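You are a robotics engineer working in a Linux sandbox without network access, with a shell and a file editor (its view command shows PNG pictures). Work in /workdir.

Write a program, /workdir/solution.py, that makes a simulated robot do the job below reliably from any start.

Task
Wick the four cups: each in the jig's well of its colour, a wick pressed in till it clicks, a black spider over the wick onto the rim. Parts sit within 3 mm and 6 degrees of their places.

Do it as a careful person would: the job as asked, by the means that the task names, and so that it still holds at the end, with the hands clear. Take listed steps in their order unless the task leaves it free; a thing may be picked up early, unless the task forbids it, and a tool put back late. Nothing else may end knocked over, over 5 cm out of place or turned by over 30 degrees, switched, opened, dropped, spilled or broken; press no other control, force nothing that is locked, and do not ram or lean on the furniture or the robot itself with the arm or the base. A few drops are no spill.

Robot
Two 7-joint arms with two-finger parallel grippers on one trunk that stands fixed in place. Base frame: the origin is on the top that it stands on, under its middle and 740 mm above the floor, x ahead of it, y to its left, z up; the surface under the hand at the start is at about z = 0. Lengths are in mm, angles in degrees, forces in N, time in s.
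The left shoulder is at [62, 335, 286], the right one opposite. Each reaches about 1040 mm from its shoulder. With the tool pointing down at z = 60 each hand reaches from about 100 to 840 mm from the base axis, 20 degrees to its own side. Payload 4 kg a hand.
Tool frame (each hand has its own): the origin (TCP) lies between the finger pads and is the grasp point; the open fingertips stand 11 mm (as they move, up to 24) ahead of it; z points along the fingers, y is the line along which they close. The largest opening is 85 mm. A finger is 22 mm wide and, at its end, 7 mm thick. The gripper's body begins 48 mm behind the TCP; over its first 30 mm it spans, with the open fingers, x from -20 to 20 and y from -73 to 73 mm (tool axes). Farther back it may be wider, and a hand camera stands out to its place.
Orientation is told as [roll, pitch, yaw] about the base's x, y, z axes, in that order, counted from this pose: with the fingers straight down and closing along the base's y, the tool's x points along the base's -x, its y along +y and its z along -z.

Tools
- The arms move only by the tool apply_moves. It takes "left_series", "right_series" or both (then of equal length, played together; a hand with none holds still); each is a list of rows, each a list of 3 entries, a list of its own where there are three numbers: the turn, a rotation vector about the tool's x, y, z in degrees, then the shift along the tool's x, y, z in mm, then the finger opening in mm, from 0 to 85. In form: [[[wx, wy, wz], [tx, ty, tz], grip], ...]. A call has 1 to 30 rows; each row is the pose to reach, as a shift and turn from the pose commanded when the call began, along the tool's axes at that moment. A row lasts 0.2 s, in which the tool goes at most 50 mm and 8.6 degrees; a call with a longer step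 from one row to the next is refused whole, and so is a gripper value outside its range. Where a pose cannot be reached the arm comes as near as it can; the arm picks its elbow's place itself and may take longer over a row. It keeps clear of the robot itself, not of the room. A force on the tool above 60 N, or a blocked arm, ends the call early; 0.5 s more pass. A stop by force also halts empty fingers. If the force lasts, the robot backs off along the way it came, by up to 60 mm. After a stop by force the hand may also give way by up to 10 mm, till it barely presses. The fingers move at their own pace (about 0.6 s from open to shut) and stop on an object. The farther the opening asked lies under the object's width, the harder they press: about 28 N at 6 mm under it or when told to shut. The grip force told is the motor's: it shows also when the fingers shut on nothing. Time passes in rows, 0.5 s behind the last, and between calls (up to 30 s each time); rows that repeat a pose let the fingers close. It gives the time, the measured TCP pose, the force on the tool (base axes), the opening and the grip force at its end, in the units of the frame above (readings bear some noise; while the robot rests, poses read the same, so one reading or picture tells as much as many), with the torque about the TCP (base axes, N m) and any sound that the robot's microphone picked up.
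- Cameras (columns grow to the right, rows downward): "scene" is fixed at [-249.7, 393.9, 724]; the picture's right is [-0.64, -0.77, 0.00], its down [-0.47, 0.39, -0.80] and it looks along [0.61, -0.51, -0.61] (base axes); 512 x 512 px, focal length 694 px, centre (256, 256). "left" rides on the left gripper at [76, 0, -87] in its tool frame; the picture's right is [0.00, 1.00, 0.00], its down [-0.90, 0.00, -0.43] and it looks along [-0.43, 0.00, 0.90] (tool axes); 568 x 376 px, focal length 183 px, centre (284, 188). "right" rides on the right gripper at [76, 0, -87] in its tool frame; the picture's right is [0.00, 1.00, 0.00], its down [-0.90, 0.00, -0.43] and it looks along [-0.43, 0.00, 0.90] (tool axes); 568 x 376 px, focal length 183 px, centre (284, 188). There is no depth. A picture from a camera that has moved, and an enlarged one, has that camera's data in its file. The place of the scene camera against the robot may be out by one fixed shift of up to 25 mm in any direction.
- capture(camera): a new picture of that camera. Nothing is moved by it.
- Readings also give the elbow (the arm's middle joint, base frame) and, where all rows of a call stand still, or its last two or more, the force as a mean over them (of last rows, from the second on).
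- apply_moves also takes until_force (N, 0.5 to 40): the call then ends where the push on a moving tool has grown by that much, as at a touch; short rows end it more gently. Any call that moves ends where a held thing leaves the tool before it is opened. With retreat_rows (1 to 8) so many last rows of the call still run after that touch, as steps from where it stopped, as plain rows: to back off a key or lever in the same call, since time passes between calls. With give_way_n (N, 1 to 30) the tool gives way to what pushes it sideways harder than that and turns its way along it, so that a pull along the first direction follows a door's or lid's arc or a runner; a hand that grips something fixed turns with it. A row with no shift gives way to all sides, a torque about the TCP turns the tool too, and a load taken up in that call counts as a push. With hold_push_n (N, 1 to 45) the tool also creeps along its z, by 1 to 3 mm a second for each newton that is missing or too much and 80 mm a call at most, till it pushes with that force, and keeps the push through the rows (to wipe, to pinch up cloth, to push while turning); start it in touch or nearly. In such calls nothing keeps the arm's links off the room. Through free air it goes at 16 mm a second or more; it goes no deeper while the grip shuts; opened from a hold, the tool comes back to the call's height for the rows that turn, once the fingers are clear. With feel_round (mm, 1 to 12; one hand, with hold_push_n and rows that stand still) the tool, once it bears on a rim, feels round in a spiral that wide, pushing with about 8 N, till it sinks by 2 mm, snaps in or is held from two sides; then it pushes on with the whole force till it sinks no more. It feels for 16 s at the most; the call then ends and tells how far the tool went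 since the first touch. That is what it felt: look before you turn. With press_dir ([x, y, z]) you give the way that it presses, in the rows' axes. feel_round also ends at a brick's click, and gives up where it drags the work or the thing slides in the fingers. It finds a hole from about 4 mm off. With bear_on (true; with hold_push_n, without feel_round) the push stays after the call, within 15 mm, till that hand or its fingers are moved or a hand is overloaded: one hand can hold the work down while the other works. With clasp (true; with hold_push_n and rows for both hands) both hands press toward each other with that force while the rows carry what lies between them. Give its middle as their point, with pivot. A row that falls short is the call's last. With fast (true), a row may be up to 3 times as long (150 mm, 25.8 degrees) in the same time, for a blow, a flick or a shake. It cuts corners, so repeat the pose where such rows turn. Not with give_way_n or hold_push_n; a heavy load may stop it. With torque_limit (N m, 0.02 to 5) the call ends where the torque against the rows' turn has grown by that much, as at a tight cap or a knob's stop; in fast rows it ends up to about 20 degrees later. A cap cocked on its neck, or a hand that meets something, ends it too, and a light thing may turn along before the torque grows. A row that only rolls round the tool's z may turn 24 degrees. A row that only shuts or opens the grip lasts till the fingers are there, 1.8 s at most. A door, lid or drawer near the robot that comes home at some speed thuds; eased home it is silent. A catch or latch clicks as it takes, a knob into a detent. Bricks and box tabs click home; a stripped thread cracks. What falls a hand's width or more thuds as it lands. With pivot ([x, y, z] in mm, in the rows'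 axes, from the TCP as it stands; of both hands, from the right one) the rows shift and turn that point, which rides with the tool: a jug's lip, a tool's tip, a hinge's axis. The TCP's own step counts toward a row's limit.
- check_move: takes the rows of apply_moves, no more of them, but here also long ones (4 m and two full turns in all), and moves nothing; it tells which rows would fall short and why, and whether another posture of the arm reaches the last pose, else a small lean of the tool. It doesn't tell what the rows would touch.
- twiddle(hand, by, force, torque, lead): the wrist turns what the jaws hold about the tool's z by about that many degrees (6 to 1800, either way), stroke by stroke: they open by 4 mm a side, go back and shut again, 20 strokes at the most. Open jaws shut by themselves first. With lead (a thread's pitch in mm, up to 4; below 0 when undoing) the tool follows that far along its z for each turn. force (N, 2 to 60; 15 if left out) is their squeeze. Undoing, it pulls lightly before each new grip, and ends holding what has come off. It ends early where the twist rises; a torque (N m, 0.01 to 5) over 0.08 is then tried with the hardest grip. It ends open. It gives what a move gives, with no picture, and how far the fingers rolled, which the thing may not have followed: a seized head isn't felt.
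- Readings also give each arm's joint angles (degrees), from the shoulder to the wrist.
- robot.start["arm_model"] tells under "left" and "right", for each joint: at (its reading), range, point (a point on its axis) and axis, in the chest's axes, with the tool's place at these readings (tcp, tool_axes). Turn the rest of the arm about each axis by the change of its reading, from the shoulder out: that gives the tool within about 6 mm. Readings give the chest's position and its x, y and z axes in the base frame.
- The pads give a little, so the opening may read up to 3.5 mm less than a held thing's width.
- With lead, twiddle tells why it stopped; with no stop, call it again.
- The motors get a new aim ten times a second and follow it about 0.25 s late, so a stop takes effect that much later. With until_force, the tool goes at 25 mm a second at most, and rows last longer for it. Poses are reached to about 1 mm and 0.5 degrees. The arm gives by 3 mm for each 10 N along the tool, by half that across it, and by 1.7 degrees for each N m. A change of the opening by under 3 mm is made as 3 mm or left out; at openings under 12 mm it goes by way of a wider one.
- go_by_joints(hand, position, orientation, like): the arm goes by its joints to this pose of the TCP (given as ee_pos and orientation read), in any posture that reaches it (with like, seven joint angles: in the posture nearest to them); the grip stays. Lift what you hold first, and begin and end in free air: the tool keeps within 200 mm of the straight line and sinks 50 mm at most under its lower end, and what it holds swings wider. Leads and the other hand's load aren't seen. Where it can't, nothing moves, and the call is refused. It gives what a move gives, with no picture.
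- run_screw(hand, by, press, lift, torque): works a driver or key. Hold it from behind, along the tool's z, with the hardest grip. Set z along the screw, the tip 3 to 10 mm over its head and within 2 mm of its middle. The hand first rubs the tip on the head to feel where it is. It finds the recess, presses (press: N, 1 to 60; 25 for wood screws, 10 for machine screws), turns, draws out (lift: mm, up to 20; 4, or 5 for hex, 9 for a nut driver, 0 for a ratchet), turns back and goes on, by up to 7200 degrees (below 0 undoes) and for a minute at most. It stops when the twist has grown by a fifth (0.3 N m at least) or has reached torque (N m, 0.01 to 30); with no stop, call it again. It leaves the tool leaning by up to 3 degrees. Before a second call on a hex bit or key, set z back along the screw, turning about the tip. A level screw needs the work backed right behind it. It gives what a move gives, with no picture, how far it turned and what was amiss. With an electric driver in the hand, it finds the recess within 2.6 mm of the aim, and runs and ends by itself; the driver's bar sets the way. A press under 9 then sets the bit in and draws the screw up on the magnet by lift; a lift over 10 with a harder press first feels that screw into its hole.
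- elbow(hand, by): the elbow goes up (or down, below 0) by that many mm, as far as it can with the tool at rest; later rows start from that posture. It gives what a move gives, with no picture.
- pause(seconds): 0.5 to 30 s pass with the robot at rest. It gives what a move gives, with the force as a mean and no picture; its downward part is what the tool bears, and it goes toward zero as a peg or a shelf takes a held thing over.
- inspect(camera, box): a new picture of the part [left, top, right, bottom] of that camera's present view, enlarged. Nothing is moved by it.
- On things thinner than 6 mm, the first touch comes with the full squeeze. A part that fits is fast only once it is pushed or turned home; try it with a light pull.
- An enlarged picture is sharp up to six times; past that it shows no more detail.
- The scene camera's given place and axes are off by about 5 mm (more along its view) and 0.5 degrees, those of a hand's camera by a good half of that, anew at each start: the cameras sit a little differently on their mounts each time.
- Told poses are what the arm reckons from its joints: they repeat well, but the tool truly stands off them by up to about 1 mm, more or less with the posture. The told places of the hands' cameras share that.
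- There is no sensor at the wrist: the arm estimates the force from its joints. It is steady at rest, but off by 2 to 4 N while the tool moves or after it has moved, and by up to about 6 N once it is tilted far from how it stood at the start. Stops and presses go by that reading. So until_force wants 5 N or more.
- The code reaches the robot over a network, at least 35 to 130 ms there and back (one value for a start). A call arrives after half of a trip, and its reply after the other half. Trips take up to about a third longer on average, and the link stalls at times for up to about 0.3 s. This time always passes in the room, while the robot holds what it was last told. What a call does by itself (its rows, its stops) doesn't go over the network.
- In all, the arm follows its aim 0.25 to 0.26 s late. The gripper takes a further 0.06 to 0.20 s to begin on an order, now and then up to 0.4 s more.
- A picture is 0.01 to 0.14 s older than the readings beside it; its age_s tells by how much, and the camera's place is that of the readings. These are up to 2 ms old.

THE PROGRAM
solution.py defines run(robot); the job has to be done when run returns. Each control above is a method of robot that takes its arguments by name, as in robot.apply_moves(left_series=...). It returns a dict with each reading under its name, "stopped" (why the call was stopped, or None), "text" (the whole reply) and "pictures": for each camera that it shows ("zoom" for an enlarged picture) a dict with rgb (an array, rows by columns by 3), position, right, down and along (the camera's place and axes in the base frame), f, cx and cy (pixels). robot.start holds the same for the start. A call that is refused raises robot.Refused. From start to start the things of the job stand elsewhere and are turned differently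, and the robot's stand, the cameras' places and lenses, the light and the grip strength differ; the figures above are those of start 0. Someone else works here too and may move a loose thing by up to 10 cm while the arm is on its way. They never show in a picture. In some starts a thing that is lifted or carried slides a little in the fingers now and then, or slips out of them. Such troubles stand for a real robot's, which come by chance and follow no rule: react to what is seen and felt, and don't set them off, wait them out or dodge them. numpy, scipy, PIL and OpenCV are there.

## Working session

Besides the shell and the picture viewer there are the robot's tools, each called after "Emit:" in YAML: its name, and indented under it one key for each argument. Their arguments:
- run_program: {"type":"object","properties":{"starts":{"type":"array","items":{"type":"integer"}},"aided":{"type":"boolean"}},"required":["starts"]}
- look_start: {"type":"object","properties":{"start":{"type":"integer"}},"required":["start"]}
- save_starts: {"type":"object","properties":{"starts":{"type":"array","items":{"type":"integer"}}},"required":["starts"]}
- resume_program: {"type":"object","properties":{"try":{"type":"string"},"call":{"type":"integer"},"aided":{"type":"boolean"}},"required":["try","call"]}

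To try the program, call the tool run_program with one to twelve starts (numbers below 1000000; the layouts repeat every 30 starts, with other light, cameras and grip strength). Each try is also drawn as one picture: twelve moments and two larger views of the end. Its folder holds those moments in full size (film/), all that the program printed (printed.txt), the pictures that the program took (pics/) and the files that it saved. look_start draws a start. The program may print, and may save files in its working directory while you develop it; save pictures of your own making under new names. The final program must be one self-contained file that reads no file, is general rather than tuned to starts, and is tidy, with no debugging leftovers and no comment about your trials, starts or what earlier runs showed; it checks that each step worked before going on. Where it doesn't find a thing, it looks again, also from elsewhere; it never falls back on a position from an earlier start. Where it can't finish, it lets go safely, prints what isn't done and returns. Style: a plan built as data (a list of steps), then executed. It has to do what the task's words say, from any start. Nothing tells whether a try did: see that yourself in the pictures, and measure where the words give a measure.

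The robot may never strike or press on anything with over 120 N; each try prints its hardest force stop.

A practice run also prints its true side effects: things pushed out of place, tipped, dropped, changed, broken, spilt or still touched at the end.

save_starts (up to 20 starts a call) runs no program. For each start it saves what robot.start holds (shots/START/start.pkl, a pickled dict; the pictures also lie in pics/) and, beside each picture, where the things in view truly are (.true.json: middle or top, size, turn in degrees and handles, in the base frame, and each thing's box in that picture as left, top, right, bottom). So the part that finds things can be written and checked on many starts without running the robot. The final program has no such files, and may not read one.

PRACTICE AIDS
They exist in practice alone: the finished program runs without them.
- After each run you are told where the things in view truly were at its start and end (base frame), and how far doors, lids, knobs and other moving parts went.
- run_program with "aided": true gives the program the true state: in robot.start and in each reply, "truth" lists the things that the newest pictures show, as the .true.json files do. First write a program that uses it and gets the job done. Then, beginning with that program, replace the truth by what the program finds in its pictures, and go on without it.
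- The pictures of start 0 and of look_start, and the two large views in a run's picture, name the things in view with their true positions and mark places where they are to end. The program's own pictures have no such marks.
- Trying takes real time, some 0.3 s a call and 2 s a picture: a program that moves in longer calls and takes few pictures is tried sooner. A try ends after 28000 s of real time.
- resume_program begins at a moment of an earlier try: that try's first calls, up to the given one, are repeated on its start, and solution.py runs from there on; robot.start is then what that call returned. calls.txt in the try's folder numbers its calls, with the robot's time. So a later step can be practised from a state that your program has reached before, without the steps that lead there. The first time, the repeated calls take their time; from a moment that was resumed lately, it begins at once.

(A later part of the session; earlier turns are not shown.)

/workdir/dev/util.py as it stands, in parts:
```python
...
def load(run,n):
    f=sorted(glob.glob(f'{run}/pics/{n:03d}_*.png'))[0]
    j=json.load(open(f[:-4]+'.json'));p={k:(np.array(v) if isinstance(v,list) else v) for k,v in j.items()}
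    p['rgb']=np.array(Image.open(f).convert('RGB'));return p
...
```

```bash
cd /workdir; cat dev/src/40_job.py; cat dev/debug.py dev/build.sh
```

```text
# ---------------------------------------------------------------- choosing poses

def hold(part, heading, tilt):
    """The tool's pose on a part, with heading and tilt told in the part's own frame."""
    kind, R = part.kind, attitude(heading, tilt)
    pinch = kind.finger_heights[part.lies] - kind.finger_depth * R[2, 2] + 11.0 * abs(R[2, 0])
    pose = part.pose @ Pose(UP * pinch - R[:, 2] * (fingertip(kind.width) - kind.finger_depth), R)
    ends = box((-11.0, 11.0), (-kind.opening / 2, kind.opening / 2), (fingertip(kind.width),))
    return pose.shifted(UP * max(0.0, part.level + 1.0 - pose.points(ends)[:, 2].min()))


def awkwardness(side, pose, points, room, level):
    """The cost of bringing a hand down to a pose over a level top; infinite if it cannot be done."""
    cost = strain(side, pose) + 0.3 * strain(side, pose.shifted(UP * 70.0))
    if cost == np.inf or pose.points(points[points[:, 2] < -30.0])[:, 2].min() < level + 10.0:
        return np.inf
    placed = pose.points(points)
    return cost + next((penalty for margin, penalty in ((14, 0.0), (8, 5.0), (4, 14.0))
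                        if room.rise(placed, margin, level) <= 0.0), np.inf)


@dataclass
class Move:
    """An arm's way to take a part and to bring it into a pose."""
    arm: Arm
    held: Pose
    target: Pose


def plan_move(arm, part, targets, room_at_part, room_at_target):
    """The least awkward way to bring a part into one of the target poses, or None."""
    kind, points = part.kind, hand_points(part.kind.opening)
    least, best = np.inf, None
    for tilt in sorted(range(-64, 65, 8) if part.lies else range(-16, 37, 4), key=abs):
        slant = 0.5 * abs(abs(tilt) - 48) if part.lies else 0.5 * abs(tilt)
        for heading in range(0, 360, 15):
            grasp = hold(part, heading, tilt)
            if slant >= least or abs(grasp.R[2, 1]) > 0.2:
                continue
            taking = slant + 30.0 * abs(grasp.R[2, 1]) + awkwardness(arm.side, grasp, points, room_at_part, part.level)
            tool = part.pose.inverse() @ grasp
            for target in targets if taking < least else ():
                for yaw in np.arange(0.0, 360.0, kind.period or 15.0):
                    turned = target @ upright(0.0, 0.0, 0.0, yaw)
                    cost = taking + awkwardness(arm.side, turned @ tool, points, room_at_target, min(target.p[2], JIG_TOP))
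                    if cost < least:
                        least, best = cost, Move(arm, tool.inverse(), turned)
    return best


def lookout(arm, room, point, distance, swing):
    """A pose from which a hand's camera looks down on a point, turned aside by about the swing."""
    gaze, points = np.array([-0.17, 0.0, 0.985]), hand_points(arm.opening)
    least, best = np.inf, None
    for farther in (0.0, 50.0, 100.0):
        for tilt in range(-40, 33, 8):
            for aside in range(-60, 61, 20):
                R = attitude(arm.outward(point) + swing + aside, tilt)
                pose = Pose(point - R @ (arm.camera.place.p + (distance + farther) * gaze), R)
                cost = strain(arm.side, pose) + 0.3 * abs(tilt) + 0.2 * abs(aside) + 0.1 * farther
                if cost < least and pose.p[2] > FREE_AIR + 25.0 and room.rise(pose.points(points), 20) <= 0.0:
                    least, best = cost, pose
    return best


# ---------------------------------------------------------------- the job

SEARCH_AREAS = [np.array([x, y, 0.0]) for x in (170.0, 400.0, 630.0) for y in (-580.0, -290.0, 0.0, 290.0, 580.0)]
SEARCH_RADIUS = 190.0
ATTEMPTS = 6


@dataclass(frozen=True)
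class Step:
    """Put a part of this kind into the well of this colour."""
    kind: Kind
    colour: str

    def __str__(self):
        return f"the {self.kind.name} for the {self.colour} well"


class Job:
    """The two arms, what is known of the table, and the handling of the parts."""

    def __init__(self, robot):
        self.arms = {side: Arm(robot, side) for side in SHOULDER}
        self.busy = None
        self.jig = self.leaflet = None
        self.boards, self.loose, self.wells = [], [], {}
        self.seated = {}
        self.missed_at = None

    # ---- what is known

    def seat(self, kind, colour):
        return self.jig @ upright(self.wells[colour], WELL_Y, kind.seat, 90.0)

    def next_kind(self, colour):
        return next((kind for kind in KINDS if Step(kind, colour) not in self.seated), None)

    def fixtures(self):
        """Solids that stand above the table and hold no parts."""
        heights = np.linspace(0.0, LEAFLET_TOP, 14)
        slices = [leaflet_slice(low, high) for low, high in zip(heights, heights[1:])] if self.leaflet else []
        return ROBOT_SOLIDS + [self.leaflet.points(solid) for solid in slices]

    def tops(self):
        """Solids that parts can rest on."""
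        return self.boards + ([self.jig.points(JIG_SOLID)] if self.jig else [])

    def seated_solids(self, except_colour=None):
        return [solid for step, part in self.seated.items() if step.colour != except_colour for solid in part.solids]

    def room(self, except_part=None, except_colour=None):
        loose = [solid for part in self.loose if part is not except_part for solid in part.solids]
        return Room(self.fixtures() + self.tops() + loose + self.seated_solids(except_colour))

    # ---- looking about

    def park(self, arm):
        arm.opening = 85.0
        arm.travel(Pose(np.array([330.0, SHOULDER[arm.side][1], HIGH]), attitude(0.0)), self.room())

    def use(self, arm):
        """Give the table to one arm."""
        if self.busy not in (None, arm):
            self.park(self.busy)
        self.busy = arm
        return arm

    def nearest_arms(self, point):
        return sorted(self.arms.values(),
                      key=lambda arm: apart(point, SHOULDER[arm.side]) - 100.0 * (arm is self.busy))

    def overlook(self, point, distance, swing=0.0, arms=None):
        """Bring a camera over a point; gives its arm, or None if no arm gets there."""
        for arm in arms or self.nearest_arms(point):
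            arm.opening = 85.0
            pose = lookout(arm, self.room(), point, distance, swing)
            if pose:
                self.use(arm).travel(pose, self.room())
                return arm
        return None

    def survey(self, arm):
        """Find the jig, the leaflet and the boards, and learn how the arm's camera sits."""
        inward = -np.sign(SHOULDER[arm.side][1])
        for x, y, heading in ((330.0, -60.0, 0.0), (380.0, 0.0, 35.0), (280.0, -120.0, 60.0), (420.0, -150.0, 10.0)):
            self.use(arm).travel(Pose(np.array([x, inward * y, HIGH]), attitude(inward * heading, -8.0)), self.room())
            view = arm.camera.look()
            self.leaflet = self.leaflet or find_leaflet(view, (520.0, 0.0))
            sighting = find_jig(arm.camera.look(box((50, 500), (-280, 280), (JIG_TOP,)), self.seated_solids()), (280, 0))
            if sighting and self.calibrate(arm, sighting):
                view.eye = view.told @ arm.camera.mount
                self.boards = max(self.boards, find_boards(view, (300.0, 0.0), 560.0), key=len)
                return
        raise Setback(f"the {arm.side} camera does not find the jig")

    def calibrate(self, arm, first):
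        self.jig = upright(*first.pose.p[:2], 0.0, first.pose.yaw)
        sightings = [first]
        for swing in (-65.0, 0.0, 65.0):
            if self.overlook(self.jig.p + UP * JIG_TOP, 270.0, swing, [arm]):
                view = arm.camera.look(self.jig.points(JIG_SOLID), self.seated_solids())
                sightings.append(fit(JIG, self.jig, [view], freedom(7, 7, 7, 0.6, 0.6, 1.2)))
        sightings = [sighting for sighting in sightings if sighting.support > 0.5]
        if len(sightings) < 3:
            return False
        mount, jig, miss = true_mount(sightings)
        colours, mismatch = read_labels([match[0] for sighting in sightings for match in sighting.matches], jig)
        if miss > 0.9 or mismatch > 0.28:
            return False
        arm.camera.mount, self.jig, self.wells = mount, jig, dict(zip(colours, WELL_X))
        return True

    def scan(self, centre, kinds, thorough=False, swing=0.0):
        """Look over an area and note anew which loose parts of these kinds lie in it."""
        centre = np.array([centre[0], centre[1], BOARD_TOP])
        arm = self.overlook(centre, 330.0, swing)
        if arm is None:
            return
        blinds = self.fixtures() + self.seated_solids()
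        view = arm.camera.look(ring(SEARCH_RADIUS - 20.0, 30.0, *centre[:2]), blinds)
        tops = Room(self.tops())
        for kind in kinds:
            rests = [rest for rest in (kind.standing, kind.lying if thorough else None) if rest]
            levels = (BOARD_TOP / 2, JIG_TOP) if thorough and apart(centre, self.jig.p) < 300.0 else (BOARD_TOP / 2,)
            rough = [part for rest in rests for level in levels
                     for part in candidates(kind, rest, view, centre, SEARCH_RADIUS, level)]
            known = [part for part in self.loose if part.kind is kind and apart(part.middle, centre) < SEARCH_RADIUS - 40]
            found = [self.confirm(arm, part, view, tops, blinds) for part in distinct(rough)]
            if thorough:
                found += [self.find_in_well(arm, kind, colour) for colour in self.wells
                          if self.next_kind(colour) is kind and apart(self.seat(kind, colour).p, centre) < SEARCH_RADIUS]
            found = distinct(found)
            self.loose = found + [part for part in self.loose if part not in known and not any(
                part.kind is kind and apart(part.middle, new.middle) < kind.radius + 8.0 for new in found)]

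    def confirm(self, arm, rough, view, tops, blinds):
        """Check a rough sighting in an enlarged picture, on the level of what it rests on."""
        ray = rough.middle - view.eye.p
        guess = rough.pose.shifted(ray / ray[2] * (tops.ground(rough.middle[None])[0] - rough.level))
        close = arm.camera.look(rough.surroundings(12.0), blinds)
        leeway = freedom(3, 3, 1.5, yaw=4.0 if rough.lies or rough.kind.period else 0.0)
        return recognise(rough.kind, [close], guess, leeway, Pose(rough.middle))

    def find_in_well(self, arm, kind, colour):
        """A part that has fallen into, or onto, its place."""
        guess = Part(kind, self.seat(kind, colour))
        view = arm.camera.look(guess.surroundings(25.0), self.seated_solids(colour))
        leeway = freedom(4, 4, 4, 10, 10, 40.0 if kind.period else 0.0)
        return recognise(kind, [view], guess.pose, leeway, shape=kind.shape_in_well)

    def find(self, step):
        """A loose part for a step: looked for where it was last seen, then all over the table."""
        def fitting():
            return [part for part in self.loose if part.kind is step.kind and part.colour in (None, step.colour)]
        goal = self.seat(step.kind, step.colour).p
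        mislaid, self.missed_at = self.missed_at, None
        if mislaid is not None:
            goal = centre = mislaid
        elif fitting():
            centre = min(fitting(), key=lambda part: apart(part.middle, goal)).middle
        else:
            centre = self.jig.p
        looks = [(centre, mislaid is not None, 0.0), (centre, True, 70.0)]
        areas = sorted(SEARCH_AREAS, key=lambda area: apart(area, centre))
        looks += [(area, True, swing) for swing in (0.0, -70.0) for area in areas]
        for area, thorough, swing in looks:
            self.scan(area, [step.kind], thorough, swing)
            if fitting():
                return min(fitting(), key=lambda part: apart(part.middle, goal))
        return None

    # ---- handling

    def plan(self, part, targets, colour=None):
        for arm in self.nearest_arms(part.middle):
            move = plan_move(arm, part, targets, self.room(part), self.room(part, colour))
            if move:
                return move
        return None

    def free_spots(self, part):
        """Upright poses on flat, free ground, the nearest to a part first."""
        points = block((150, 560), (-560, 560), (0, 0), 45.0)
        room, reach = self.room(part), int(part.kind.radius) + 12
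        level = Room(self.boards).ground(points)
        rim = np.array([room.ground(points + shift) for shift in reach * along(np.arange(0.0, 360.0, 45.0))])
        free = np.all(rim == level, axis=0) & (room.ground(points, reach + 14) <= BOARD_TOP)
        spots = [upright(*point[:2], z) for point, z in zip(points[free], level[free])]
        return sorted(spots, key=lambda spot: apart(spot.p, part.middle))

    def measure(self, arm, part, slack):
        """Fit a part anew in a close picture; it may have been moved since it was last seen."""
        in_well = part.level > BOARD_TOP + 3.0 and apart(part.pose.p, self.jig.p) < JIG_HALF[0]
        leeway = slack * freedom(4, 4, 3, 2, 2, 5.0 if part.lies or part.kind.period else 0.0)
        view = arm.camera.look(part.surroundings(10.0))
        seen = recognise(part.kind, [view], part.pose, leeway, Pose(part.middle),
                         part.kind.shape_in_well if in_well else None)
        if seen is None:
            self.missed_at = part.middle
            self.loose.remove(part)
            raise Setback(f"the {part.kind.name} is no longer where it was")
        part.pose = seen.pose
        if seen.colour != part.colour and not part.lies:
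            part.colour = seen.colour
            raise Setback(f"that cup is {seen.colour}")

    def take(self, part, move):
        """Close in on a part, measuring it twice on the way, and grip it."""
        arm, kind = self.use(move.arm), part.kind
        arm.opening = kind.opening

        def grasp():
            pose = part.pose if part.pose.lean > 3.0 else upright(*part.pose.p, part.pose.yaw)
            return pose @ move.held.inverse()
        arm.travel(grasp().shifted(UP * 60.0), self.room())
        self.measure(arm, part, 1.0)
        arm.settle(grasp().shifted(UP * 45.0))
        for _ in range(3):
            if not arm.feel(UP * (grasp().p[2] - arm.aim.p[2])):
                break
        if arm.pose.p[2] > grasp().p[2] + 3.0:
            self.missed_at = part.middle
            raise Setback(f"the fingers met something beside the {kind.name}")
        self.measure(arm, part, 0.5)
        if np.linalg.norm(grasp().p - arm.pose.p) > 1.0:
            arm.settle(grasp())
        self.loose.remove(part)
        self.missed_at = part.middle
        arm.grip(kind.squeeze)
        arm.holds = Part(kind, move.held, part.colour)
        if not self.gripped(arm):
            raise Setback(f"the fingers closed on {arm.width:.0f} mm, not on the {kind.name}")

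    @staticmethod
    def gripped(arm):
        return arm.holds is not None and arm.holds.kind.squeeze + 1.5 < arm.width < arm.holds.kind.width + 3.0

    @staticmethod
    def in_hand(arm):
        return Part(arm.holds.kind, arm.pose @ arm.holds.pose, arm.holds.colour)

    def measure_in_hand(self, arm):
        """See how the part sits between the fingers now."""
        part, kind = self.in_hand(arm), arm.holds.kind
        axis, across = part.pose.R[:, 2], arm.pose.R[:, 1]
        pinch = arm.pose.points(UP * (fingertip(kind.width) - kind.finger_depth))
        frame = Pose(pinch, np.column_stack([np.cross(across, axis), across, axis]))
        view = arm.camera.look(part.surroundings(10.0))
        for slack in (1.0, 3.0):
            leeway = slack * freedom(1.5, 0.7, 3.0, 0.7, 2.0, 6.0 if kind.period else 0.0)
            seen = recognise(kind, [view], part.pose, leeway, frame)
            if seen and seen.support > kind.support + 0.05 and self.gripped(arm):
                arm.holds.pose = arm.pose.inverse() @ seen.pose
                return
        raise Setback(f"the {kind.name} does not sit in the fingers as it should")

    def placing(self, arm, target):
        """The tool's pose that stands the held part on a target, with the least turn."""
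        part = self.in_hand(arm)
        turning = wrap(target.yaw - part.pose.yaw, part.kind.period) if part.kind.period else 0.0
        return upright(*target.p, part.pose.yaw + turning) @ arm.holds.pose.inverse()

    def carry(self, move, height):
        """Bring the held part over its target, with its foot at that height."""
        arm = move.arm
        arm.travel(move.target.at_height(height) @ arm.holds.pose.inverse(), self.room(), arm.holds.corners)
        self.measure_in_hand(arm)

    def lower(self, arm, level):
        """Feel down till the held part bears on something; gives how far its foot is above the level."""
        for _ in range(5):
            before = self.in_hand(arm).pose.p[2] - level
            arm.feel(-UP * (before + 4.0))
            above = self.in_hand(arm).pose.p[2] - level
            if above < 1.8 or before - above < 1.0:
                break
        return above

    def let_go(self, arm):
        """Open the fingers and rise clear."""
        part = self.in_hand(arm)
        arm.go(arm.aim.at_height(arm.pose.p[2]))
        arm.grip(part.kind.opening)
        arm.holds = None
        arm.go(arm.aim.shifted(UP * 65.0), 20.0)
        return part

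    def set_down(self, move):
        """Stand the held part on a free spot."""
        self.carry(move, move.target.p[2] + CARRY_HEIGHT)
        move.arm.settle(self.placing(move.arm, move.target).shifted(UP * 15.0))
        self.lower(move.arm, move.target.p[2])
        self.loose.append(self.let_go(move.arm))
        self.missed_at = move.target.p

    def aim_at(self, arm, step):
        """The seat as it shows from here: the well for a cup, the cup for the rest."""
        seat, blinds = self.seat(step.kind, step.colour), self.in_hand(arm).solids
        if step.kind is CUP:
            view = arm.camera.look(ring(95.0, JIG_TOP, *seat.p[:2]), blinds + self.seated_solids())
            sighting = fit(JIG, self.jig, [view], freedom(2.5, 2.5, 1.0, yaw=0.8), Pose(seat.p))
            if sighting.support < 0.45:
                raise Setback("the jig is not where it was")
            self.jig = sighting.pose.at_height(0.0)
            return self.seat(CUP, step.colour)
        cup = self.seated[Step(CUP, step.colour)]
        view = arm.camera.look(cup.surroundings(8.0), blinds)
        seen = recognise(CUP, [view], self.seat(CUP, step.colour), freedom(2.5, 2.5, 1.0))
        if seen is None:
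            raise Setback(f"the {step.colour} cup does not show in its well")
        return upright(*seen.pose.p[:2], seat.p[2], seat.yaw)

    def press(self, arm):
        """Push the wick down, a little at a time, till it clicks."""
        arm.rest()
        idle, start = arm.force[2], arm.pose.p[2]
        while not any("snap" in sound or "click" in sound for sound in arm.heard):
            if arm.force[2] - idle > 40.0 or arm.aim.p[2] < start - 24.0 or arm.pose.p[2] < start - 8.0:
                return False
            arm.go(arm.aim.shifted(-UP * 2.0))
        return True

    def insert(self, arm, step):
        """Line the held part up with its seat and push it home."""
        kind = step.kind
        for _ in range(3):
            seat = self.aim_at(arm, step)
            arm.settle(self.placing(arm, seat.at_height(kind.hover - 5.0)))
            arm.heard = []
            above = self.lower(arm, seat.p[2])
            if not self.gripped(arm):
                break
            if self.press(arm) if kind is WICK and above < 5.0 else above < 2.5:
                return
            arm.go(self.placing(arm, seat.at_height(kind.hover)), 10.0)
            self.measure_in_hand(arm)
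        raise Setback(f"the {kind.name} does not go home")

    def sits_right(self, arm, step):
        """The part in a step's seat if it shows there as it should, else None."""
        kind, seat = step.kind, self.seat(step.kind, step.colour)
        view = arm.camera.look(Part(kind, seat).surroundings(10.0), self.seated_solids(step.colour))
        leeway = freedom(2, 2, 0, 2, 2) if kind is WICK else freedom(3, 3, 3, 1.5, 1.5, 5.0 if kind.period else 0.0)
        part = recognise(kind, [view], seat, leeway, shape=kind.shape_in_well)
        if part is None or part.colour not in (None, step.colour):
            return None
        turned = abs(wrap(part.pose.yaw - seat.yaw, kind.period)) if kind.period else 0.0
        off = part.pose.p - seat.p
        return part if apart(off, (0, 0)) < 4.5 and abs(off[2]) < 2.5 and part.pose.lean < 4.5 and turned < 4.5 else None

    def verify(self, arm, step):
        """Check a step's outcome from here and, failing that, from two other sides."""
        part = self.sits_right(arm, step)
        for swing in (50.0, -50.0):
            if part is None and self.overlook(self.seat(step.kind, step.colour).p + UP * 20.0, 230.0, swing):
                part = self.sits_right(self.busy, step)
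        if part is None:
            self.missed_at = self.seat(step.kind, step.colour).p
            raise Setback(f"the {step.kind.name} does not sit right")
        self.seated[step] = part

    def put(self, step, part):
        """Carry out a step with a part; one that lies or is hard to reach is first stood on a free spot."""
        move = None if part.lies else self.plan(part, [self.seat(step.kind, step.colour)], step.colour)
        if move is None:
            spots = self.free_spots(part)
            move = self.plan(part, spots[:12]) or self.plan(part, spots[12::4])
            if move is None:
                raise Setback(f"no hand can get at the {part.kind.name}")
            self.take(part, move)
            self.set_down(move)
            return
        self.take(part, move)
        self.carry(move, step.kind.hover)
        self.insert(move.arm, step)
        self.let_go(move.arm)
        self.missed_at = None
        self.verify(move.arm, step)

    def recover(self):
        """After a setback: set down what is still held, open the fingers and rise."""
        arm = self.busy
        arm.rest()
        arm.aim = arm.pose
        if self.gripped(arm):
            part = self.in_hand(arm)
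            for spot in self.free_spots(part):
                pose = upright(*spot.p, part.pose.yaw + arm.outward(spot.p) - arm.outward(part.pose.p)) @ arm.holds.pose.inverse()
                if awkwardness(arm.side, pose, hand_points(part.kind.opening), self.room(), spot.p[2]) < np.inf:
                    arm.travel(pose.shifted(UP * CARRY_HEIGHT), self.room(), arm.holds.corners)
                    break
            self.lower(arm, 0.0)
        if arm.holds:
            self.missed_at = self.let_go(arm).middle
        arm.go(arm.aim.at_height(max(arm.aim.p[2], FREE_AIR + 25.0)))

    def carry_out(self, step):
        """Try a step till it is done, or till there is no part for it or no attempt left."""
        for _ in range(ATTEMPTS):
            if self.next_kind(step.colour) is not step.kind:
                return
            try:
                part = self.find(step)
                if part is None:
                    print(f"Cannot find {step}.")
                    return
                self.put(step, part)
            except Setback as setback:
                print(f"With {step}: {setback}.")
                self.recover()

    def prepare(self):
        for arm in self.arms.values():
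            arm.go(arm.aim.at_height(max(arm.aim.p[2], HIGH + 10.0)))
            arm.pass_through(arm.arc(arm.aim, Pose(np.array([330.0, SHOULDER[arm.side][1], HIGH]), attitude(0.0))))
            arm.keep_elbow_up()
        for arm in (self.arms["right"], self.arms["left"]):
            self.survey(arm)
            side = np.sign(SHOULDER[arm.side][1])
            areas = [board.mean(0) for board in self.boards if board.mean(0)[1] * side > 0]
            for area in areas or [(300.0, 300.0 * side)]:
                self.scan(area, KINDS)

    def make_plan(self):
        """All cups, the nearest to the jig first; then the wicks and the spiders, the farthest well first."""
        def cup_distance(colour):
            return min((apart(part.middle, self.jig.p) for part in self.loose if part.colour == colour), default=np.inf)
        stock = [part.middle for part in self.loose if part.kind is not CUP] or [self.jig.p]
        far_first = sorted(self.wells, key=lambda colour: -apart(self.seat(CUP, colour).p, np.mean(stock, axis=0)))
        return ([Step(CUP, colour) for colour in sorted(self.wells, key=cup_distance)]
                + [Step(kind, colour) for kind in (WICK, SPIDER) for colour in far_first])


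def run(robot):
    job = Job(robot)
    job.prepare()
    plan = job.make_plan()
    for step in plan:
        job.carry_out(step)
    job.park(job.busy)
    for step in plan:
        if step not in job.seated:
            print(f"Not done: {step}.")


# ---- dev logging
import pickle, time, traceback
_LOG = open('dev.log', 'w'); _VIEWS = []; _T = {'t': 0, 'n': 0}
np.set_printoptions(suppress=True, linewidth=200, precision=1)
def dlog(*a): print(f"{_T['t']:6.1f} p{_T['n']:03d}", *a, file=_LOG, flush=True)
def _fmt(x):
    if isinstance(x, Part): return f"{x.colour or ''} {x.kind.name}@{np.round(x.pose.p,1)} yaw{x.pose.yaw:.0f} lean{x.pose.lean:.1f} s{x.support:.2f}"
    if isinstance(x, Pose): return f"{np.round(x.p,1)} yaw{x.yaw:.1f}"
    if isinstance(x, Move):
        g = x.target @ x.held.inverse(); return f"{x.arm.side} to {_fmt(x.target)} polar{np.round(x.arm.polar(g))}"
    if isinstance(x, Arm): return f"{x.side[0]}{np.round(x.pose.p,1)} w{x.width}"
    if isinstance(x, Kind): return x.name
    if isinstance(x, (list, tuple)): return '[' + ', '.join(_fmt(y) for y in x[:12]) + ']'
    if isinstance(x, float): return f"{x:.1f}"
    return str(x)[:80]
def _wrap(cls, name, after=None):
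    f = getattr(cls, name)
    def g(self, *a, **k):
        try: r = f(self, *a, **k)
        except Setback as e:
            dlog('  !', name, e); raise
        dlog(name, after(self, r, *a) if after else _fmt(a) + ' -> ' + _fmt(r)); return r
    setattr(cls, name, g)
_note = Arm.note
def _n(self, reply):
    _note(self, reply); _T['t'] = reply.get('time', 0)
    if reply.get('heard'): dlog('    heard', reply['heard'])
    if reply['stopped'] and 'as much as was asked' not in reply['stopped']: dlog('    STOP', reply['stopped'][:90], self.pose.p, self.width)
Arm.note = _n
_pic = Camera.picture
def _p(self, box=None):
    _T['n'] += 1; return _pic(self, box)
Camera.picture = _p
_wrap(Job, 'calibrate', lambda s, r, arm, f: f"{r} {arm.camera.mount.p} jig {_fmt(s.jig)} {list(s.wells)}")
_wrap(Job, 'survey', lambda s, r, arm: f"leaflet {s.leaflet and _fmt(s.leaflet)} boards {[b.mean(0)[:2] for b in s.boards]}")
_wrap(Job, 'scan', lambda s, r, c, kinds, *a: f"{np.round(c[:2])} {a} " + _fmt([p for p in s.loose if p.kind in kinds]))
_wrap(Job, 'plan', lambda s, r, *a: _fmt(r))
_wrap(Job, 'measure', lambda s, r, arm, p, k: _fmt(p))
_wrap(Job, 'take', lambda s, r, p, m: _fmt(m.arm))
_mih = Job.measure_in_hand
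def _m(self, arm):
    b = arm.holds.pose
    try: _mih(self, arm)
    except Setback as e: dlog('  !', e); raise
    a = arm.holds.pose; dlog('in hand', 'shift', a.p - b.p, 'turn', b.offset_to(a)[0])
Job.measure_in_hand = _m
_wrap(Job, 'aim_at', lambda s, r, *a: _fmt(r))
_wrap(Job, 'lower', lambda s, r, arm, l: f"above {r:.1f} F{arm.force}")
_wrap(Job, 'press', lambda s, r, arm: f"{r} F{arm.force} foot {s.in_hand(arm).pose.p}")
_wrap(Job, 'sits_right', lambda s, r, arm, st: f"{st} {_fmt(r)} seat {_fmt(s.seat(st.kind, st.colour))}")
_wrap(Job, 'recover', lambda s, r: f"{_fmt(s.busy)} missed {s.missed_at}")
_run = run
def run(robot):
    t = time.process_time()
    try: _run(robot)
    except Exception:
        dlog(traceback.format_exc()); raise
    finally: dlog('END cpu', round(time.process_time() - t))
#!/bin/sh
# usage: build.sh [extra dev files]; with no argument the clean program
cd /workdir && cat dev/src/*.py "$@" > solution.py && python3 -m py_compile solution.py && wc -l solution.py
```

```bash
cd /workdir; ls; ls shots | tr '\n' ' '; python3 - <<'E'
import json,glob,collections
c=collections.Counter()
for f in sorted(glob.glob('shots/*/pics/*scene*.true.json')):
    d=json.load(open(f))
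    things=d if isinstance(d,list) else d.get('things',d)
    for t in things: c[t['name'] if isinstance(t,dict) else t]+=1
print(c)
E
cat runs/009_start2/dev.log | cut -c1-170 | head -60
```

```text
__pycache__
dev
pics
runs
shots
solution.py
start0
0 1 10 11 12 13 14 15 16 17 18 19 2 20 21 22 23 24 25 26 27 28 29 3 30 31 39 4 5 6 7 8 9 Counter({'candle cup': 132, 'wick spider': 132, 'stiff wick': 132, 'wicking jig': 33, 'wicking leaflet': 33, 'wick board': 33, 'cup board': 30})
  32.4 p007 calibrate True [ 0.5 -2.6  5.1] jig [255.5 129.1   0. ] yaw-14.0 ['pink', 'teal', 'orange', 'purple']
  32.4 p007 survey leaflet [447.5 104.    0. ] yaw-1.2 boards [array([ 289.9, -202. ]), array([289.6, 397.7])]
  50.5 p017 scan [ 290. -202.] () [ spider@[ 329.2 -268.     9.4] yaw0 lean0.0 s0.82,  spider@[ 266.  -196.5    8.9] yaw111 lean0.0 s0.71,  spider@[ 237.3 -268.4    9.1] 
  72.4 p022 calibrate True [1.6 1.5 0.1] jig [254.7 130.1   0. ] yaw-14.2 ['pink', 'teal', 'orange', 'purple']
  72.4 p022 survey leaflet [447.5 104.    0. ] yaw-1.2 boards [array([ 289.9, -202. ]), array([289.6, 397.7])]
  82.7 p027 scan [290. 398.] () [teal cup@[341.2 433.5   8.4] yaw0 lean0.0 s0.93, orange cup@[254.5 448.9   8.1] yaw0 lean0.0 s0.78, purple cup@[325.8 347.    8.1] yaw0 l
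  92.2 p033 scan [326. 347.] (False, 0.0) [teal cup@[341.  433.1   8.1] yaw0 lean0.0 s0.74, orange cup@[253.7 449.    7.1] yaw0 lean0.0 s0.73, purple cup@[325.5 346.6   7
  92.2 p033 plan left to [370.1 109.2  14. ] yaw-44.2 polar[404. -36.  70.   7.   4.]
  95.9 p034 measure purple cup@[325.5 347.3   8.2] yaw0 lean0.4 s0.72
 103.0 p035 measure purple cup@[325.6 347.2   8.3] yaw0 lean0.6 s0.72
 104.8 p035 take l[326.6 348.2  64.4] w52.0
 110.9 p036 in hand shift [-0.6  0.5  0.9] turn [-0.2  0.4 -0.1]
 112.1 p037 aim_at [370.3 109.2  14. ] yaw75.8
 118.4 p037 lower above -0.2 F[ 0.3  2.1 -0.7]
 121.7 p038 sits_right the cup for the purple well purple cup@[370.5 109.4  14.3] yaw76 lean0.2 s0.76 seat [370.3 109.2  14. ] yaw75.8
 133.2 p044 scan [238. 362.] (False, 0.0) [orange cup@[254.5 448.4   8. ] yaw0 lean0.0 s0.75, pink cup@[239.3 361.8   8.2] yaw0 lean0.0 s0.75, teal cup@[340.9 432.9   8.1
 133.2 p044 plan left to [143.4 166.6  14. ] yaw-89.2 polar[275. -63.  71.   3.  16.]
 136.8 p045 measure pink cup@[238.8 361.8   7.8] yaw-0 lean0.5 s0.75
 144.7 p046 measure pink cup@[238.5 361.6   8. ] yaw-0 lean0.8 s0.75
 145.7 p046 take l[240.7 363.6  65.7] w51.7
 151.5 p047 in hand shift [0.1 0.4 0.6] turn [-0.2  0.2  0. ]
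 152.7 p048 aim_at [143.1 167.   14. ] yaw75.7
 159.1 p048 lower above -0.4 F[ 0.4 -0.2  0.3]
 162.4 p049 sits_right the cup for the pink well pink cup@[143.6 165.4  14.3] yaw76 lean0.8 s0.69 seat [143.1 167.   14. ] yaw75.7
 170.6 p052 scan [341. 433.] (False, 0.0) [orange cup@[254.3 448.5   7.8] yaw0 lean0.0 s0.75, teal cup@[341.1 433.1   7.8] yaw0 lean0.0 s0.70]
 170.6 p052 plan left to [218.7 147.7  14. ] yaw-59.3 polar[266. -50.  70.   5.   4.]
 174.4 p053 measure teal cup@[340.9 433.4   8. ] yaw-0 lean0.4 s0.70
 182.2 p054 measure teal cup@[340.7 433.7   7.9] yaw0 lean0.7 s0.70
 188.3 p054 take l[341.8 434.8  64.3] w52.0
 195.5 p055 in hand shift [-0.4  0.5  1. ] turn [-0.   0.6 -0.1]
 196.6 p056 aim_at [218.9 147.5  14. ] yaw75.9
 203.1 p056 lower above -0.4 F[-0.4  1.4  0.6]
 206.4 p057 sits_right the cup for the teal well teal cup@[219.6 146.6  14.2] yaw76 lean0.1 s0.72 seat [218.9 147.5  14. ] yaw75.9
 212.9 p059 scan [254. 448.] (False, 0.0) [orange cup@[254.5 448.5   8.3] yaw0 lean0.0 s0.65]
 212.9 p059 plan left to [294.6 128.4  14. ] yaw-74.1 polar[356. -42.  70.  -2.   8.]
 216.5 p060 measure orange cup@[254.4 448.8   8.1] yaw-0 lean0.5 s0.65
 224.4 p061 measure orange cup@[254.  448.4   7.8] yaw-0 lean0.7 s0.65
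 230.0 p061 take l[255.7 448.4  64.2] w51.7
 237.7 p062 in hand shift [ 0.   0.4 -0.2] turn [ 0.   0.4 -0.1]
 238.9 p063 aim_at [294.4 128.4  14. ] yaw75.8
 245.2 p063 lower above 0.1 F[-0.9 -1.   1.4]
 248.5 p064 sits_right the cup for the orange well orange cup@[295.3 127.9  14.4] yaw76 lean0.1 s0.74 seat [294.4 128.4  14. ] yaw75.8
 260.6 p069 scan [ 216. -117.] (False, 0.0) [ wick@[ 217.2 -117.8    8.3] yaw0 lean0.0 s0.82,  wick@[ 265.5 -117.7    8.1] yaw0 lean0.0 s0.82,  wick@[ 361.9 -117.6    7.2
 260.6 p069 plan right to [143.2 166.6  19. ] yaw15.8 polar[508.  81. 107.  -5.  -0.]
 263.7 p070 measure  wick@[ 217.4 -118.2    8.3] yaw-0 lean0.7 s0.82
 271.6 p071 measure  wick@[ 217.5 -118.3    8.3] yaw-0 lean0.7 s0.82
 277.0 p071 take r[ 217.  -118.2   96.5] w2.7
 284.7 p072 in hand shift [ 0.7  0.3 -1.3] turn [ 0.2 -0.1 -0. ]
 285.8 p073 aim_at [144.6 165.3  19. ] yaw75.8
 294.8 p073     heard snap
 294.8 p073 lower above 2.3 F[ 0.   0.5 -0.3]
 295.9 p073 press True F[ 0.2  0.4 -0.4] foot [145.1 166.6  21.4]
 299.9 p074 sits_right the wick for the pink well  wick@[144.5 166.4  19. ] yaw76 lean0.7 s0.87 seat [143.2 166.6  19. ] yaw75.8
 307.6 p078 scan [ 265. -118.] (False, 0.0) [ wick@[ 265.  -117.9    8.3] yaw0 lean0.0 s0.78,  wick@[ 361.4 -117.6    7.5] yaw0 lean0.0 s0.75,  wick@[ 313.3 -117.7    8.1
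 307.6 p078 plan right to [218.8 147.5  19. ] yaw30.8 polar[507.  72. 107.   4.  -0.]
 310.9 p079 measure  wick@[ 265. -118.    8.] yaw-0 lean0.6 s0.78
 318.7 p080 measure  wick@[ 265.  -118.4    7.7] yaw-0 lean0.7 s0.78
 323.6 p080 take r[ 264.9 -118.4   95.5] w3.1
 330.9 p081 in hand shift [ 0.4  0.4 -0.3] turn [-0.   0.1  0. ]
 332.1 p082 aim_at [220.6 146.   19. ] yaw75.8
```

Emit:
run_program:
  starts: [0,3,7,16,23,25]

```text
start 0: the program ran to its end; ended at 648 s after 602 calls; force stops 0; side effects: none; picture: runs/010_start0/film.png
truly, at the start (base frame, mm): wicking jig middle [280.0, -82.0, 16.0], turned -141.0 degrees; candle cup middle [306.0, 191.0, 38.0], turned -77.0 degrees; wick spider middle [294.0, -336.0, 20.0], turned -90.0 degrees; candle cup middle [372.0, 296.0, 38.0], turned -77.0 degrees; wick spider middle [294.0, -418.0, 20.0], turned -90.0 degrees; candle cup middle [286.0, 277.0, 38.0], turned -77.0 degrees; wick spider middle [386.0, -336.0, 20.0], turned -90.0 degrees; candle cup middle [392.0, 211.0, 38.0], turned -77.0 degrees; wick spider middle [394.0, -413.0, 20.0], turned -132.0 degrees; stiff wick middle [268.0, -267.0, 54.0], turned -90.0 degrees; stiff wick middle [316.0, -267.0, 54.0], turned -90.0 degrees; stiff wick middle [364.0, -267.0, 54.0], turned -90.0 degrees; stiff wick middle [412.0, -267.0, 54.0], turned -90.0 degrees; wicking leaflet middle [586.0, -54.0, 133.0], turned -84.0 degrees; wick board middle [340.0, -352.0, 4.0], turned -90.0 degrees; cup board middle [339.0, 244.0, 4.0], turned -77.0 degrees
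truly, at the end (base frame, mm): wicking jig middle [280.0, -82.0, 16.0], turned -141.0 degrees; candle cup middle [376.0, -14.0, 44.0], turned 120.0 degrees; wick spider middle [318.0, -57.0, 79.0], turned -21.0 degrees; candle cup middle [316.0, -63.0, 44.0], turned -175.0 degrees; wick spider middle [258.0, -106.0, 79.0], turned -20.0 degrees; candle cup middle [255.0, -112.0, 44.0], turned -157.0 degrees; wick spider middle [378.0, -7.0, 79.0], turned -21.0 degrees; candle cup middle [194.0, -163.0, 44.0], turned -115.0 degrees; wick spider middle [196.0, -158.0, 79.0], turned -21.0 degrees; stiff wick middle [255.0, -112.0, 65.0], turned -54.0 degrees; stiff wick middle [316.0, -63.0, 65.0], turned -56.0 degrees; stiff wick middle [376.0, -14.0, 65.0], turned -71.0 degrees; stiff wick middle [194.0, -163.0, 65.0], turned -56.0 degrees; wick board middle [340.0, -352.0, 4.0], turned -90.0 degrees; cup board middle [339.0, 244.0, 4.0], turned -77.0 degrees; wicking leaflet middle [586.0, -54.0, 133.0], turned -84.0 degrees
With the cup for the purple well: the left hand: stopped in row 14 (left hand): the held thing left the tool; the commanded pose is now the measured one.

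start 3: the program crashed; ended at 134 s after 164 calls; force stops 0; side effects: none; picture: runs/010_start3/film.png
truly, at the start (base frame, mm): wicking jig middle [240.0, 48.0, 16.0], turned 57.0 degrees; candle cup middle [281.0, 303.0, 38.0], turned -95.0 degrees; wick spider middle [312.0, -241.0, 20.0], turned -69.0 degrees; candle cup middle [376.0, 383.0, 38.0], turned -95.0 degrees; wick spider middle [294.0, -318.0, 20.0], turned -90.0 degrees; candle cup middle [288.0, 391.0, 38.0], turned -95.0 degrees; wick spider middle [386.0, -236.0, 20.0], turned -90.0 degrees; candle cup middle [368.0, 295.0, 38.0], turned -95.0 degrees; wick spider middle [386.0, -318.0, 20.0], turned -90.0 degrees; stiff wick middle [268.0, -167.0, 54.0], turned -90.0 degrees; stiff wick middle [316.0, -167.0, 54.0], turned -90.0 degrees; stiff wick middle [364.0, -167.0, 54.0], turned -90.0 degrees; stiff wick middle [412.0, -167.0, 54.0], turned -90.0 degrees; wicking leaflet middle [604.0, 80.0, 133.0], turned -88.0 degrees; wick board middle [340.0, -252.0, 4.0], turned -90.0 degrees; cup board middle [328.0, 343.0, 4.0], turned -95.0 degrees
truly, at the end (base frame, mm): wicking jig middle [240.0, 48.0, 16.0], turned 57.0 degrees; candle cup middle [281.0, 303.0, 38.0], turned -95.0 degrees; wick spider middle [312.0, -241.0, 20.0], turned -69.0 degrees; candle cup middle [376.0, 383.0, 38.0], turned -95.0 degrees; wick spider middle [294.0, -318.0, 20.0], turned -90.0 degrees; candle cup middle [288.0, 391.0, 38.0], turned -95.0 degrees; wick spider middle [386.0, -236.0, 20.0], turned -90.0 degrees; candle cup middle [368.0, 295.0, 38.0], turned -95.0 degrees; wick spider middle [386.0, -318.0, 20.0], turned -90.0 degrees; stiff wick middle [268.0,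 -167.0, 54.0], turned -90.0 degrees; stiff wick middle [316.0, -167.0, 54.0], turned -90.0 degrees; stiff wick middle [364.0, -167.0, 54.0], turned -90.0 degrees; stiff wick middle [412.0, -167.0, 54.0], turned -90.0 degrees; wick board middle [340.0, -252.0, 4.0], turned -90.0 degrees; cup board middle [328.0, 343.0, 4.0], turned -95.0 degrees; wicking leaflet middle [604.0, 80.0, 133.0], turned -88.0 degrees
Traceback (most recent call last):
  File "solution.py", line 1471, in run
    try: _run(robot)
         ~~~~^^^^^^^
  File "solution.py", line 1407, in run
    job.prepare()
    ~~~~~~~~~~~^^
  File "solution.py", line 1389, in prepare
    self.survey(arm)
    ~~~~~~~~~~~^^^^^
  File "solution.py", line 1435, in g
    try: r = f(self, *a, **k)
             ~^^^^^^^^^^^^^^^
  File "solution.py", line 1065, in survey
    raise Setback(f"the {arm.side} camera does not find the jig")
<run_path>.Setback: the left camera does not find the jig

start 7: the program ran to its end; ended at 707 s after 655 calls; force stops 0; side effects: none; picture: runs/010_start7/film.png
truly, at the start (base frame, mm): wicking jig middle [317.0, 51.0, 16.0], turned 180.0 degrees; candle cup middle [280.0, 250.0, 38.0], turned -88.0 degrees; wick spider middle [291.0, -295.0, 20.0], turned 11.0 degrees; candle cup middle [365.0, 341.0, 38.0], turned -88.0 degrees; wick spider middle [294.0, -368.0, 20.0], turned -90.0 degrees; candle cup middle [278.0, 338.0, 38.0], turned -88.0 degrees; wick spider middle [368.0, -291.0, 20.0], turned -2.0 degrees; candle cup middle [368.0, 253.0, 38.0], turned -88.0 degrees; wick spider middle [386.0, -368.0, 20.0], turned -90.0 degrees; stiff wick middle [268.0, -217.0, 54.0], turned -90.0 degrees; stiff wick middle [316.0, -217.0, 54.0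], turned -90.0 degrees; stiff wick middle [364.0, -217.0, 54.0], turned -90.0 degrees; stiff wick middle [412.0, -217.0, 54.0], turned -90.0 degrees; wicking leaflet middle [621.0, 7.0, 133.0], turned -93.0 degrees; cup board middle [323.0, 296.0, 4.0], turned -88.0 degrees; wick board middle [340.0, -302.0, 4.0], turned -90.0 degrees
truly, at the end (base frame, mm): wicking jig middle [317.0, 51.0, 16.0], turned 180.0 degrees; candle cup middle [435.0, 42.0, 44.0], turned -122.0 degrees; wick spider middle [196.0, 46.0, 79.0], turned 59.0 degrees; candle cup middle [356.0, 43.0, 44.0], turned -37.0 degrees; wick spider middle [284.0, 47.0, 79.0], turned -59.0 degrees; candle cup middle [278.0, 43.0, 44.0], turned -132.0 degrees; wick spider middle [430.0, 46.0, 79.0], turned 60.0 degrees; candle cup middle [201.0, 43.0, 44.0], turned -134.0 degrees; wick spider middle [361.0, 46.0, 79.0], turned -60.0 degrees; stiff wick middle [201.0, 43.0, 65.0], turned -38.0 degrees; stiff wick middle [278.0, 43.0, 65.0], turned -55.0 degrees; stiff wick middle [356.0, 43.0, 65.0], turned -67.0 degrees; stiff wick middle [435.0, 42.0, 65.0], turned -66.0 degrees; wick board middle [340.0, -302.0, 4.0], turned -90.0 degrees; cup board middle [323.0, 296.0, 4.0], turned -88.0 degrees
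With the cup for the teal well: the left hand: stopped in row 19 (left hand): the held thing left the tool; the commanded pose is now the measured one.
With the spider for the purple well: the spider is no longer where it was.
With the spider for the pink well: the right hand: stopped in row 19 (right hand): the held thing left the tool; the commanded pose is now the measured one.

start 16: the program ran to its end; ended at 669 s after 568 calls; force stops 0; side effects: none; picture: runs/010_start16/film.png
truly, at the start (base frame, mm): wicking jig middle [208.0, 99.0, 16.0], turned 0.0 degrees; candle cup middle [183.0, 337.0, 38.0], turned -84.0 degrees; wick spider middle [194.0, -186.0, 20.0], turned -90.0 degrees; candle cup middle [262.0, 433.0, 38.0], turned -84.0 degrees; wick spider middle [194.0, -268.0, 20.0], turned -90.0 degrees; candle cup middle [174.0, 424.0, 38.0], turned -84.0 degrees; wick spider middle [286.0, -186.0, 20.0], turned -90.0 degrees; candle cup middle [271.0, 345.0, 38.0], turned -84.0 degrees; wick spider middle [286.0, -268.0, 20.0], turned -90.0 degrees; stiff wick middle [168.0, -117.0, 54.0], turned -90.0 degrees; stiff wick middle [216.0, -117.0, 54.0], turned -90.0 degrees; stiff wick middle [264.0, -117.0, 54.0], turned -90.0 degrees; stiff wick middle [312.0, -117.0, 54.0], turned -90.0 degrees; wicking leaflet middle [497.0, 96.0, 133.0], turned -88.0 degrees; wick board middle [240.0, -202.0, 4.0], turned -90.0 degrees; cup board middle [222.0, 385.0, 4.0], turned -84.0 degrees
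truly, at the end (base frame, mm): wicking jig middle [208.0, 99.0, 16.0], turned 0.0 degrees; candle cup middle [91.0, 106.0, 44.0], turned -114.0 degrees; wick spider middle [91.0, 113.0, 79.0], turned 0.0 degrees; candle cup middle [169.0, 107.0, 44.0], turned -159.0 degrees; wick spider middle [170.0, 113.0, 79.0], turned 0.0 degrees; candle cup middle [248.0, 107.0, 44.0], turned -158.0 degrees; wick spider middle [331.0, 104.0, 79.0], turned -121.0 degrees; candle cup middle [326.0, 107.0, 44.0], turned -114.0 degrees; wick spider middle [247.0, 114.0, 79.0], turned 0.0 degrees; stiff wick middle [91.0, 106.0, 65.0], turned -65.0 degrees; stiff wick middle [169.0, 107.0, 65.0], turned -81.0 degrees; stiff wick middle [248.0, 107.0, 65.0], turned -73.0 degrees; stiff wick middle [326.0, 107.0, 65.0], turned -77.0 degrees; cup board middle [222.0, 385.0, 4.0], turned -84.0 degrees; wick board middle [240.0, -202.0, 4.0], turned -90.0 degrees; wicking leaflet middle [497.0, 96.0, 133.0], turned -88.0 degrees

start 23: the program ran to its end; ended at 658 s after 570 calls; force stops 0; side effects: none; picture: runs/010_start23/film.png
truly, at the start (base frame, mm): wicking jig middle [298.0, -108.0, 16.0], turned 75.0 degrees; candle cup middle [299.0, 143.0, 38.0], turned -80.0 degrees; wick spider middle [294.0, -386.0, 20.0], turned -90.0 degrees; candle cup middle [370.0, 245.0, 38.0], turned -80.0 degrees; wick spider middle [294.0, -468.0, 20.0], turned -90.0 degrees; candle cup middle [284.0, 229.0, 38.0], turned -80.0 degrees; wick spider middle [371.0, -382.0, 20.0], turned -42.0 degrees; candle cup middle [386.0, 158.0, 38.0], turned -80.0 degrees; wick spider middle [386.0, -468.0, 20.0], turned -90.0 degrees; stiff wick middle [268.0, -317.0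, 54.0], turned -90.0 degrees; stiff wick middle [316.0, -317.0, 54.0], turned -90.0 degrees; stiff wick middle [364.0, -317.0, 54.0], turned -90.0 degrees; stiff wick middle [412.0, -317.0, 54.0], turned -90.0 degrees; wicking leaflet middle [594.0, -83.0, 133.0], turned -97.0 degrees; wick board middle [340.0, -402.0, 4.0], turned -90.0 degrees; cup board middle [335.0, 194.0, 4.0], turned -80.0 degrees
truly, at the end (base frame, mm): wicking jig middle [298.0, -108.0, 16.0], turned 75.0 degrees; candle cup middle [260.0, -219.0, 44.0], turned -109.0 degrees; wick spider middle [326.0, 11.0, 79.0], turned -45.0 degrees; candle cup middle [280.0, -144.0, 44.0], turned -125.0 degrees; wick spider middle [284.0, -140.0, 79.0], turned -42.0 degrees; candle cup middle [301.0, -69.0, 44.0], turned -110.0 degrees; wick spider middle [295.0, -67.0, 79.0], turned 75.0 degrees; candle cup middle [322.0, 7.0, 44.0], turned -95.0 degrees; wick spider middle [264.0, -214.0, 79.0], turned -45.0 degrees; stiff wick middle [301.0, -69.0, 65.0], turned -51.0 degrees; stiff wick middle [322.0, 7.0, 65.0], turned -35.0 degrees; stiff wick middle [280.0, -144.0, 65.0], turned -45.0 degrees; stiff wick middle [260.0, -219.0, 65.0], turned -60.0 degrees; wick board middle [340.0, -402.0, 4.0], turned -90.0 degrees; cup board middle [335.0, 194.0, 4.0], turned -80.0 degrees; wicking leaflet middle [594.0, -83.0, 133.0], turned -97.0 degrees

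start 25: the program ran to its end; ended at 638 s after 583 calls; force stops 0; side effects: none; picture: runs/010_start25/film.png
truly, at the start (base frame, mm): wicking jig middle [175.0, -47.0, 16.0], turned -90.0 degrees; candle cup middle [198.0, 191.0, 38.0], turned -89.0 degrees; wick spider middle [194.0, -336.0, 20.0], turned -90.0 degrees; candle cup middle [284.0, 281.0, 38.0], turned -89.0 degrees; wick spider middle [194.0, -418.0, 20.0], turned -90.0 degrees; candle cup middle [196.0, 279.0, 38.0], turned -89.0 degrees; wick spider middle [298.0, -342.0, 20.0], turned 179.0 degrees; candle cup middle [286.0, 193.0, 38.0], turned -89.0 degrees; wick spider middle [286.0, -418.0, 20.0], turned -90.0 degrees; stiff wick middle [168.0, -267.0, 54.0], turned -90.0 degrees; stiff wick middle [216.0, -267.0, 54.0], turned -90.0 degrees; stiff wick middle [264.0, -267.0, 54.0], turned -90.0 degrees; stiff wick middle [312.0, -267.0, 54.0], turned -90.0 degrees; wicking leaflet middle [527.0, -56.0, 133.0], turned -91.0 degrees; wick board middle [240.0, -352.0, 4.0], turned -90.0 degrees
truly, at the end (base frame, mm): wicking jig middle [175.0, -47.0, 16.0], turned -90.0 degrees; candle cup middle [184.0, 70.0, 44.0], turned -104.0 degrees; wick spider middle [181.0, 75.0, 79.0], turned 30.0 degrees; candle cup middle [184.0, -9.0, 44.0], turned -149.0 degrees; wick spider middle [180.0, -81.0, 79.0], turned 30.0 degrees; candle cup middle [183.0, -86.0, 44.0], turned -149.0 degrees; wick spider middle [190.0, -9.0, 79.0], turned -89.0 degrees; candle cup middle [184.0, -164.0, 44.0], turned -134.0 degrees; wick spider middle [181.0, -158.0, 79.0], turned 30.0 degrees; stiff wick middle [184.0, 70.0, 65.0], turned -42.0 degrees; stiff wick middle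 [184.0, -9.0, 65.0], turned -39.0 degrees; stiff wick middle [183.0, -86.0, 65.0], turned -52.0 degrees; stiff wick middle [184.0, -164.0, 65.0], turned -53.0 degrees; wick board middle [240.0, -352.0, 4.0], turned -90.0 degrees; cup board middle [241.0, 236.0, 4.0], turned -89.0 degrees; wicking leaflet middle [527.0, -56.0, 133.0], turned -91.0 degrees
```

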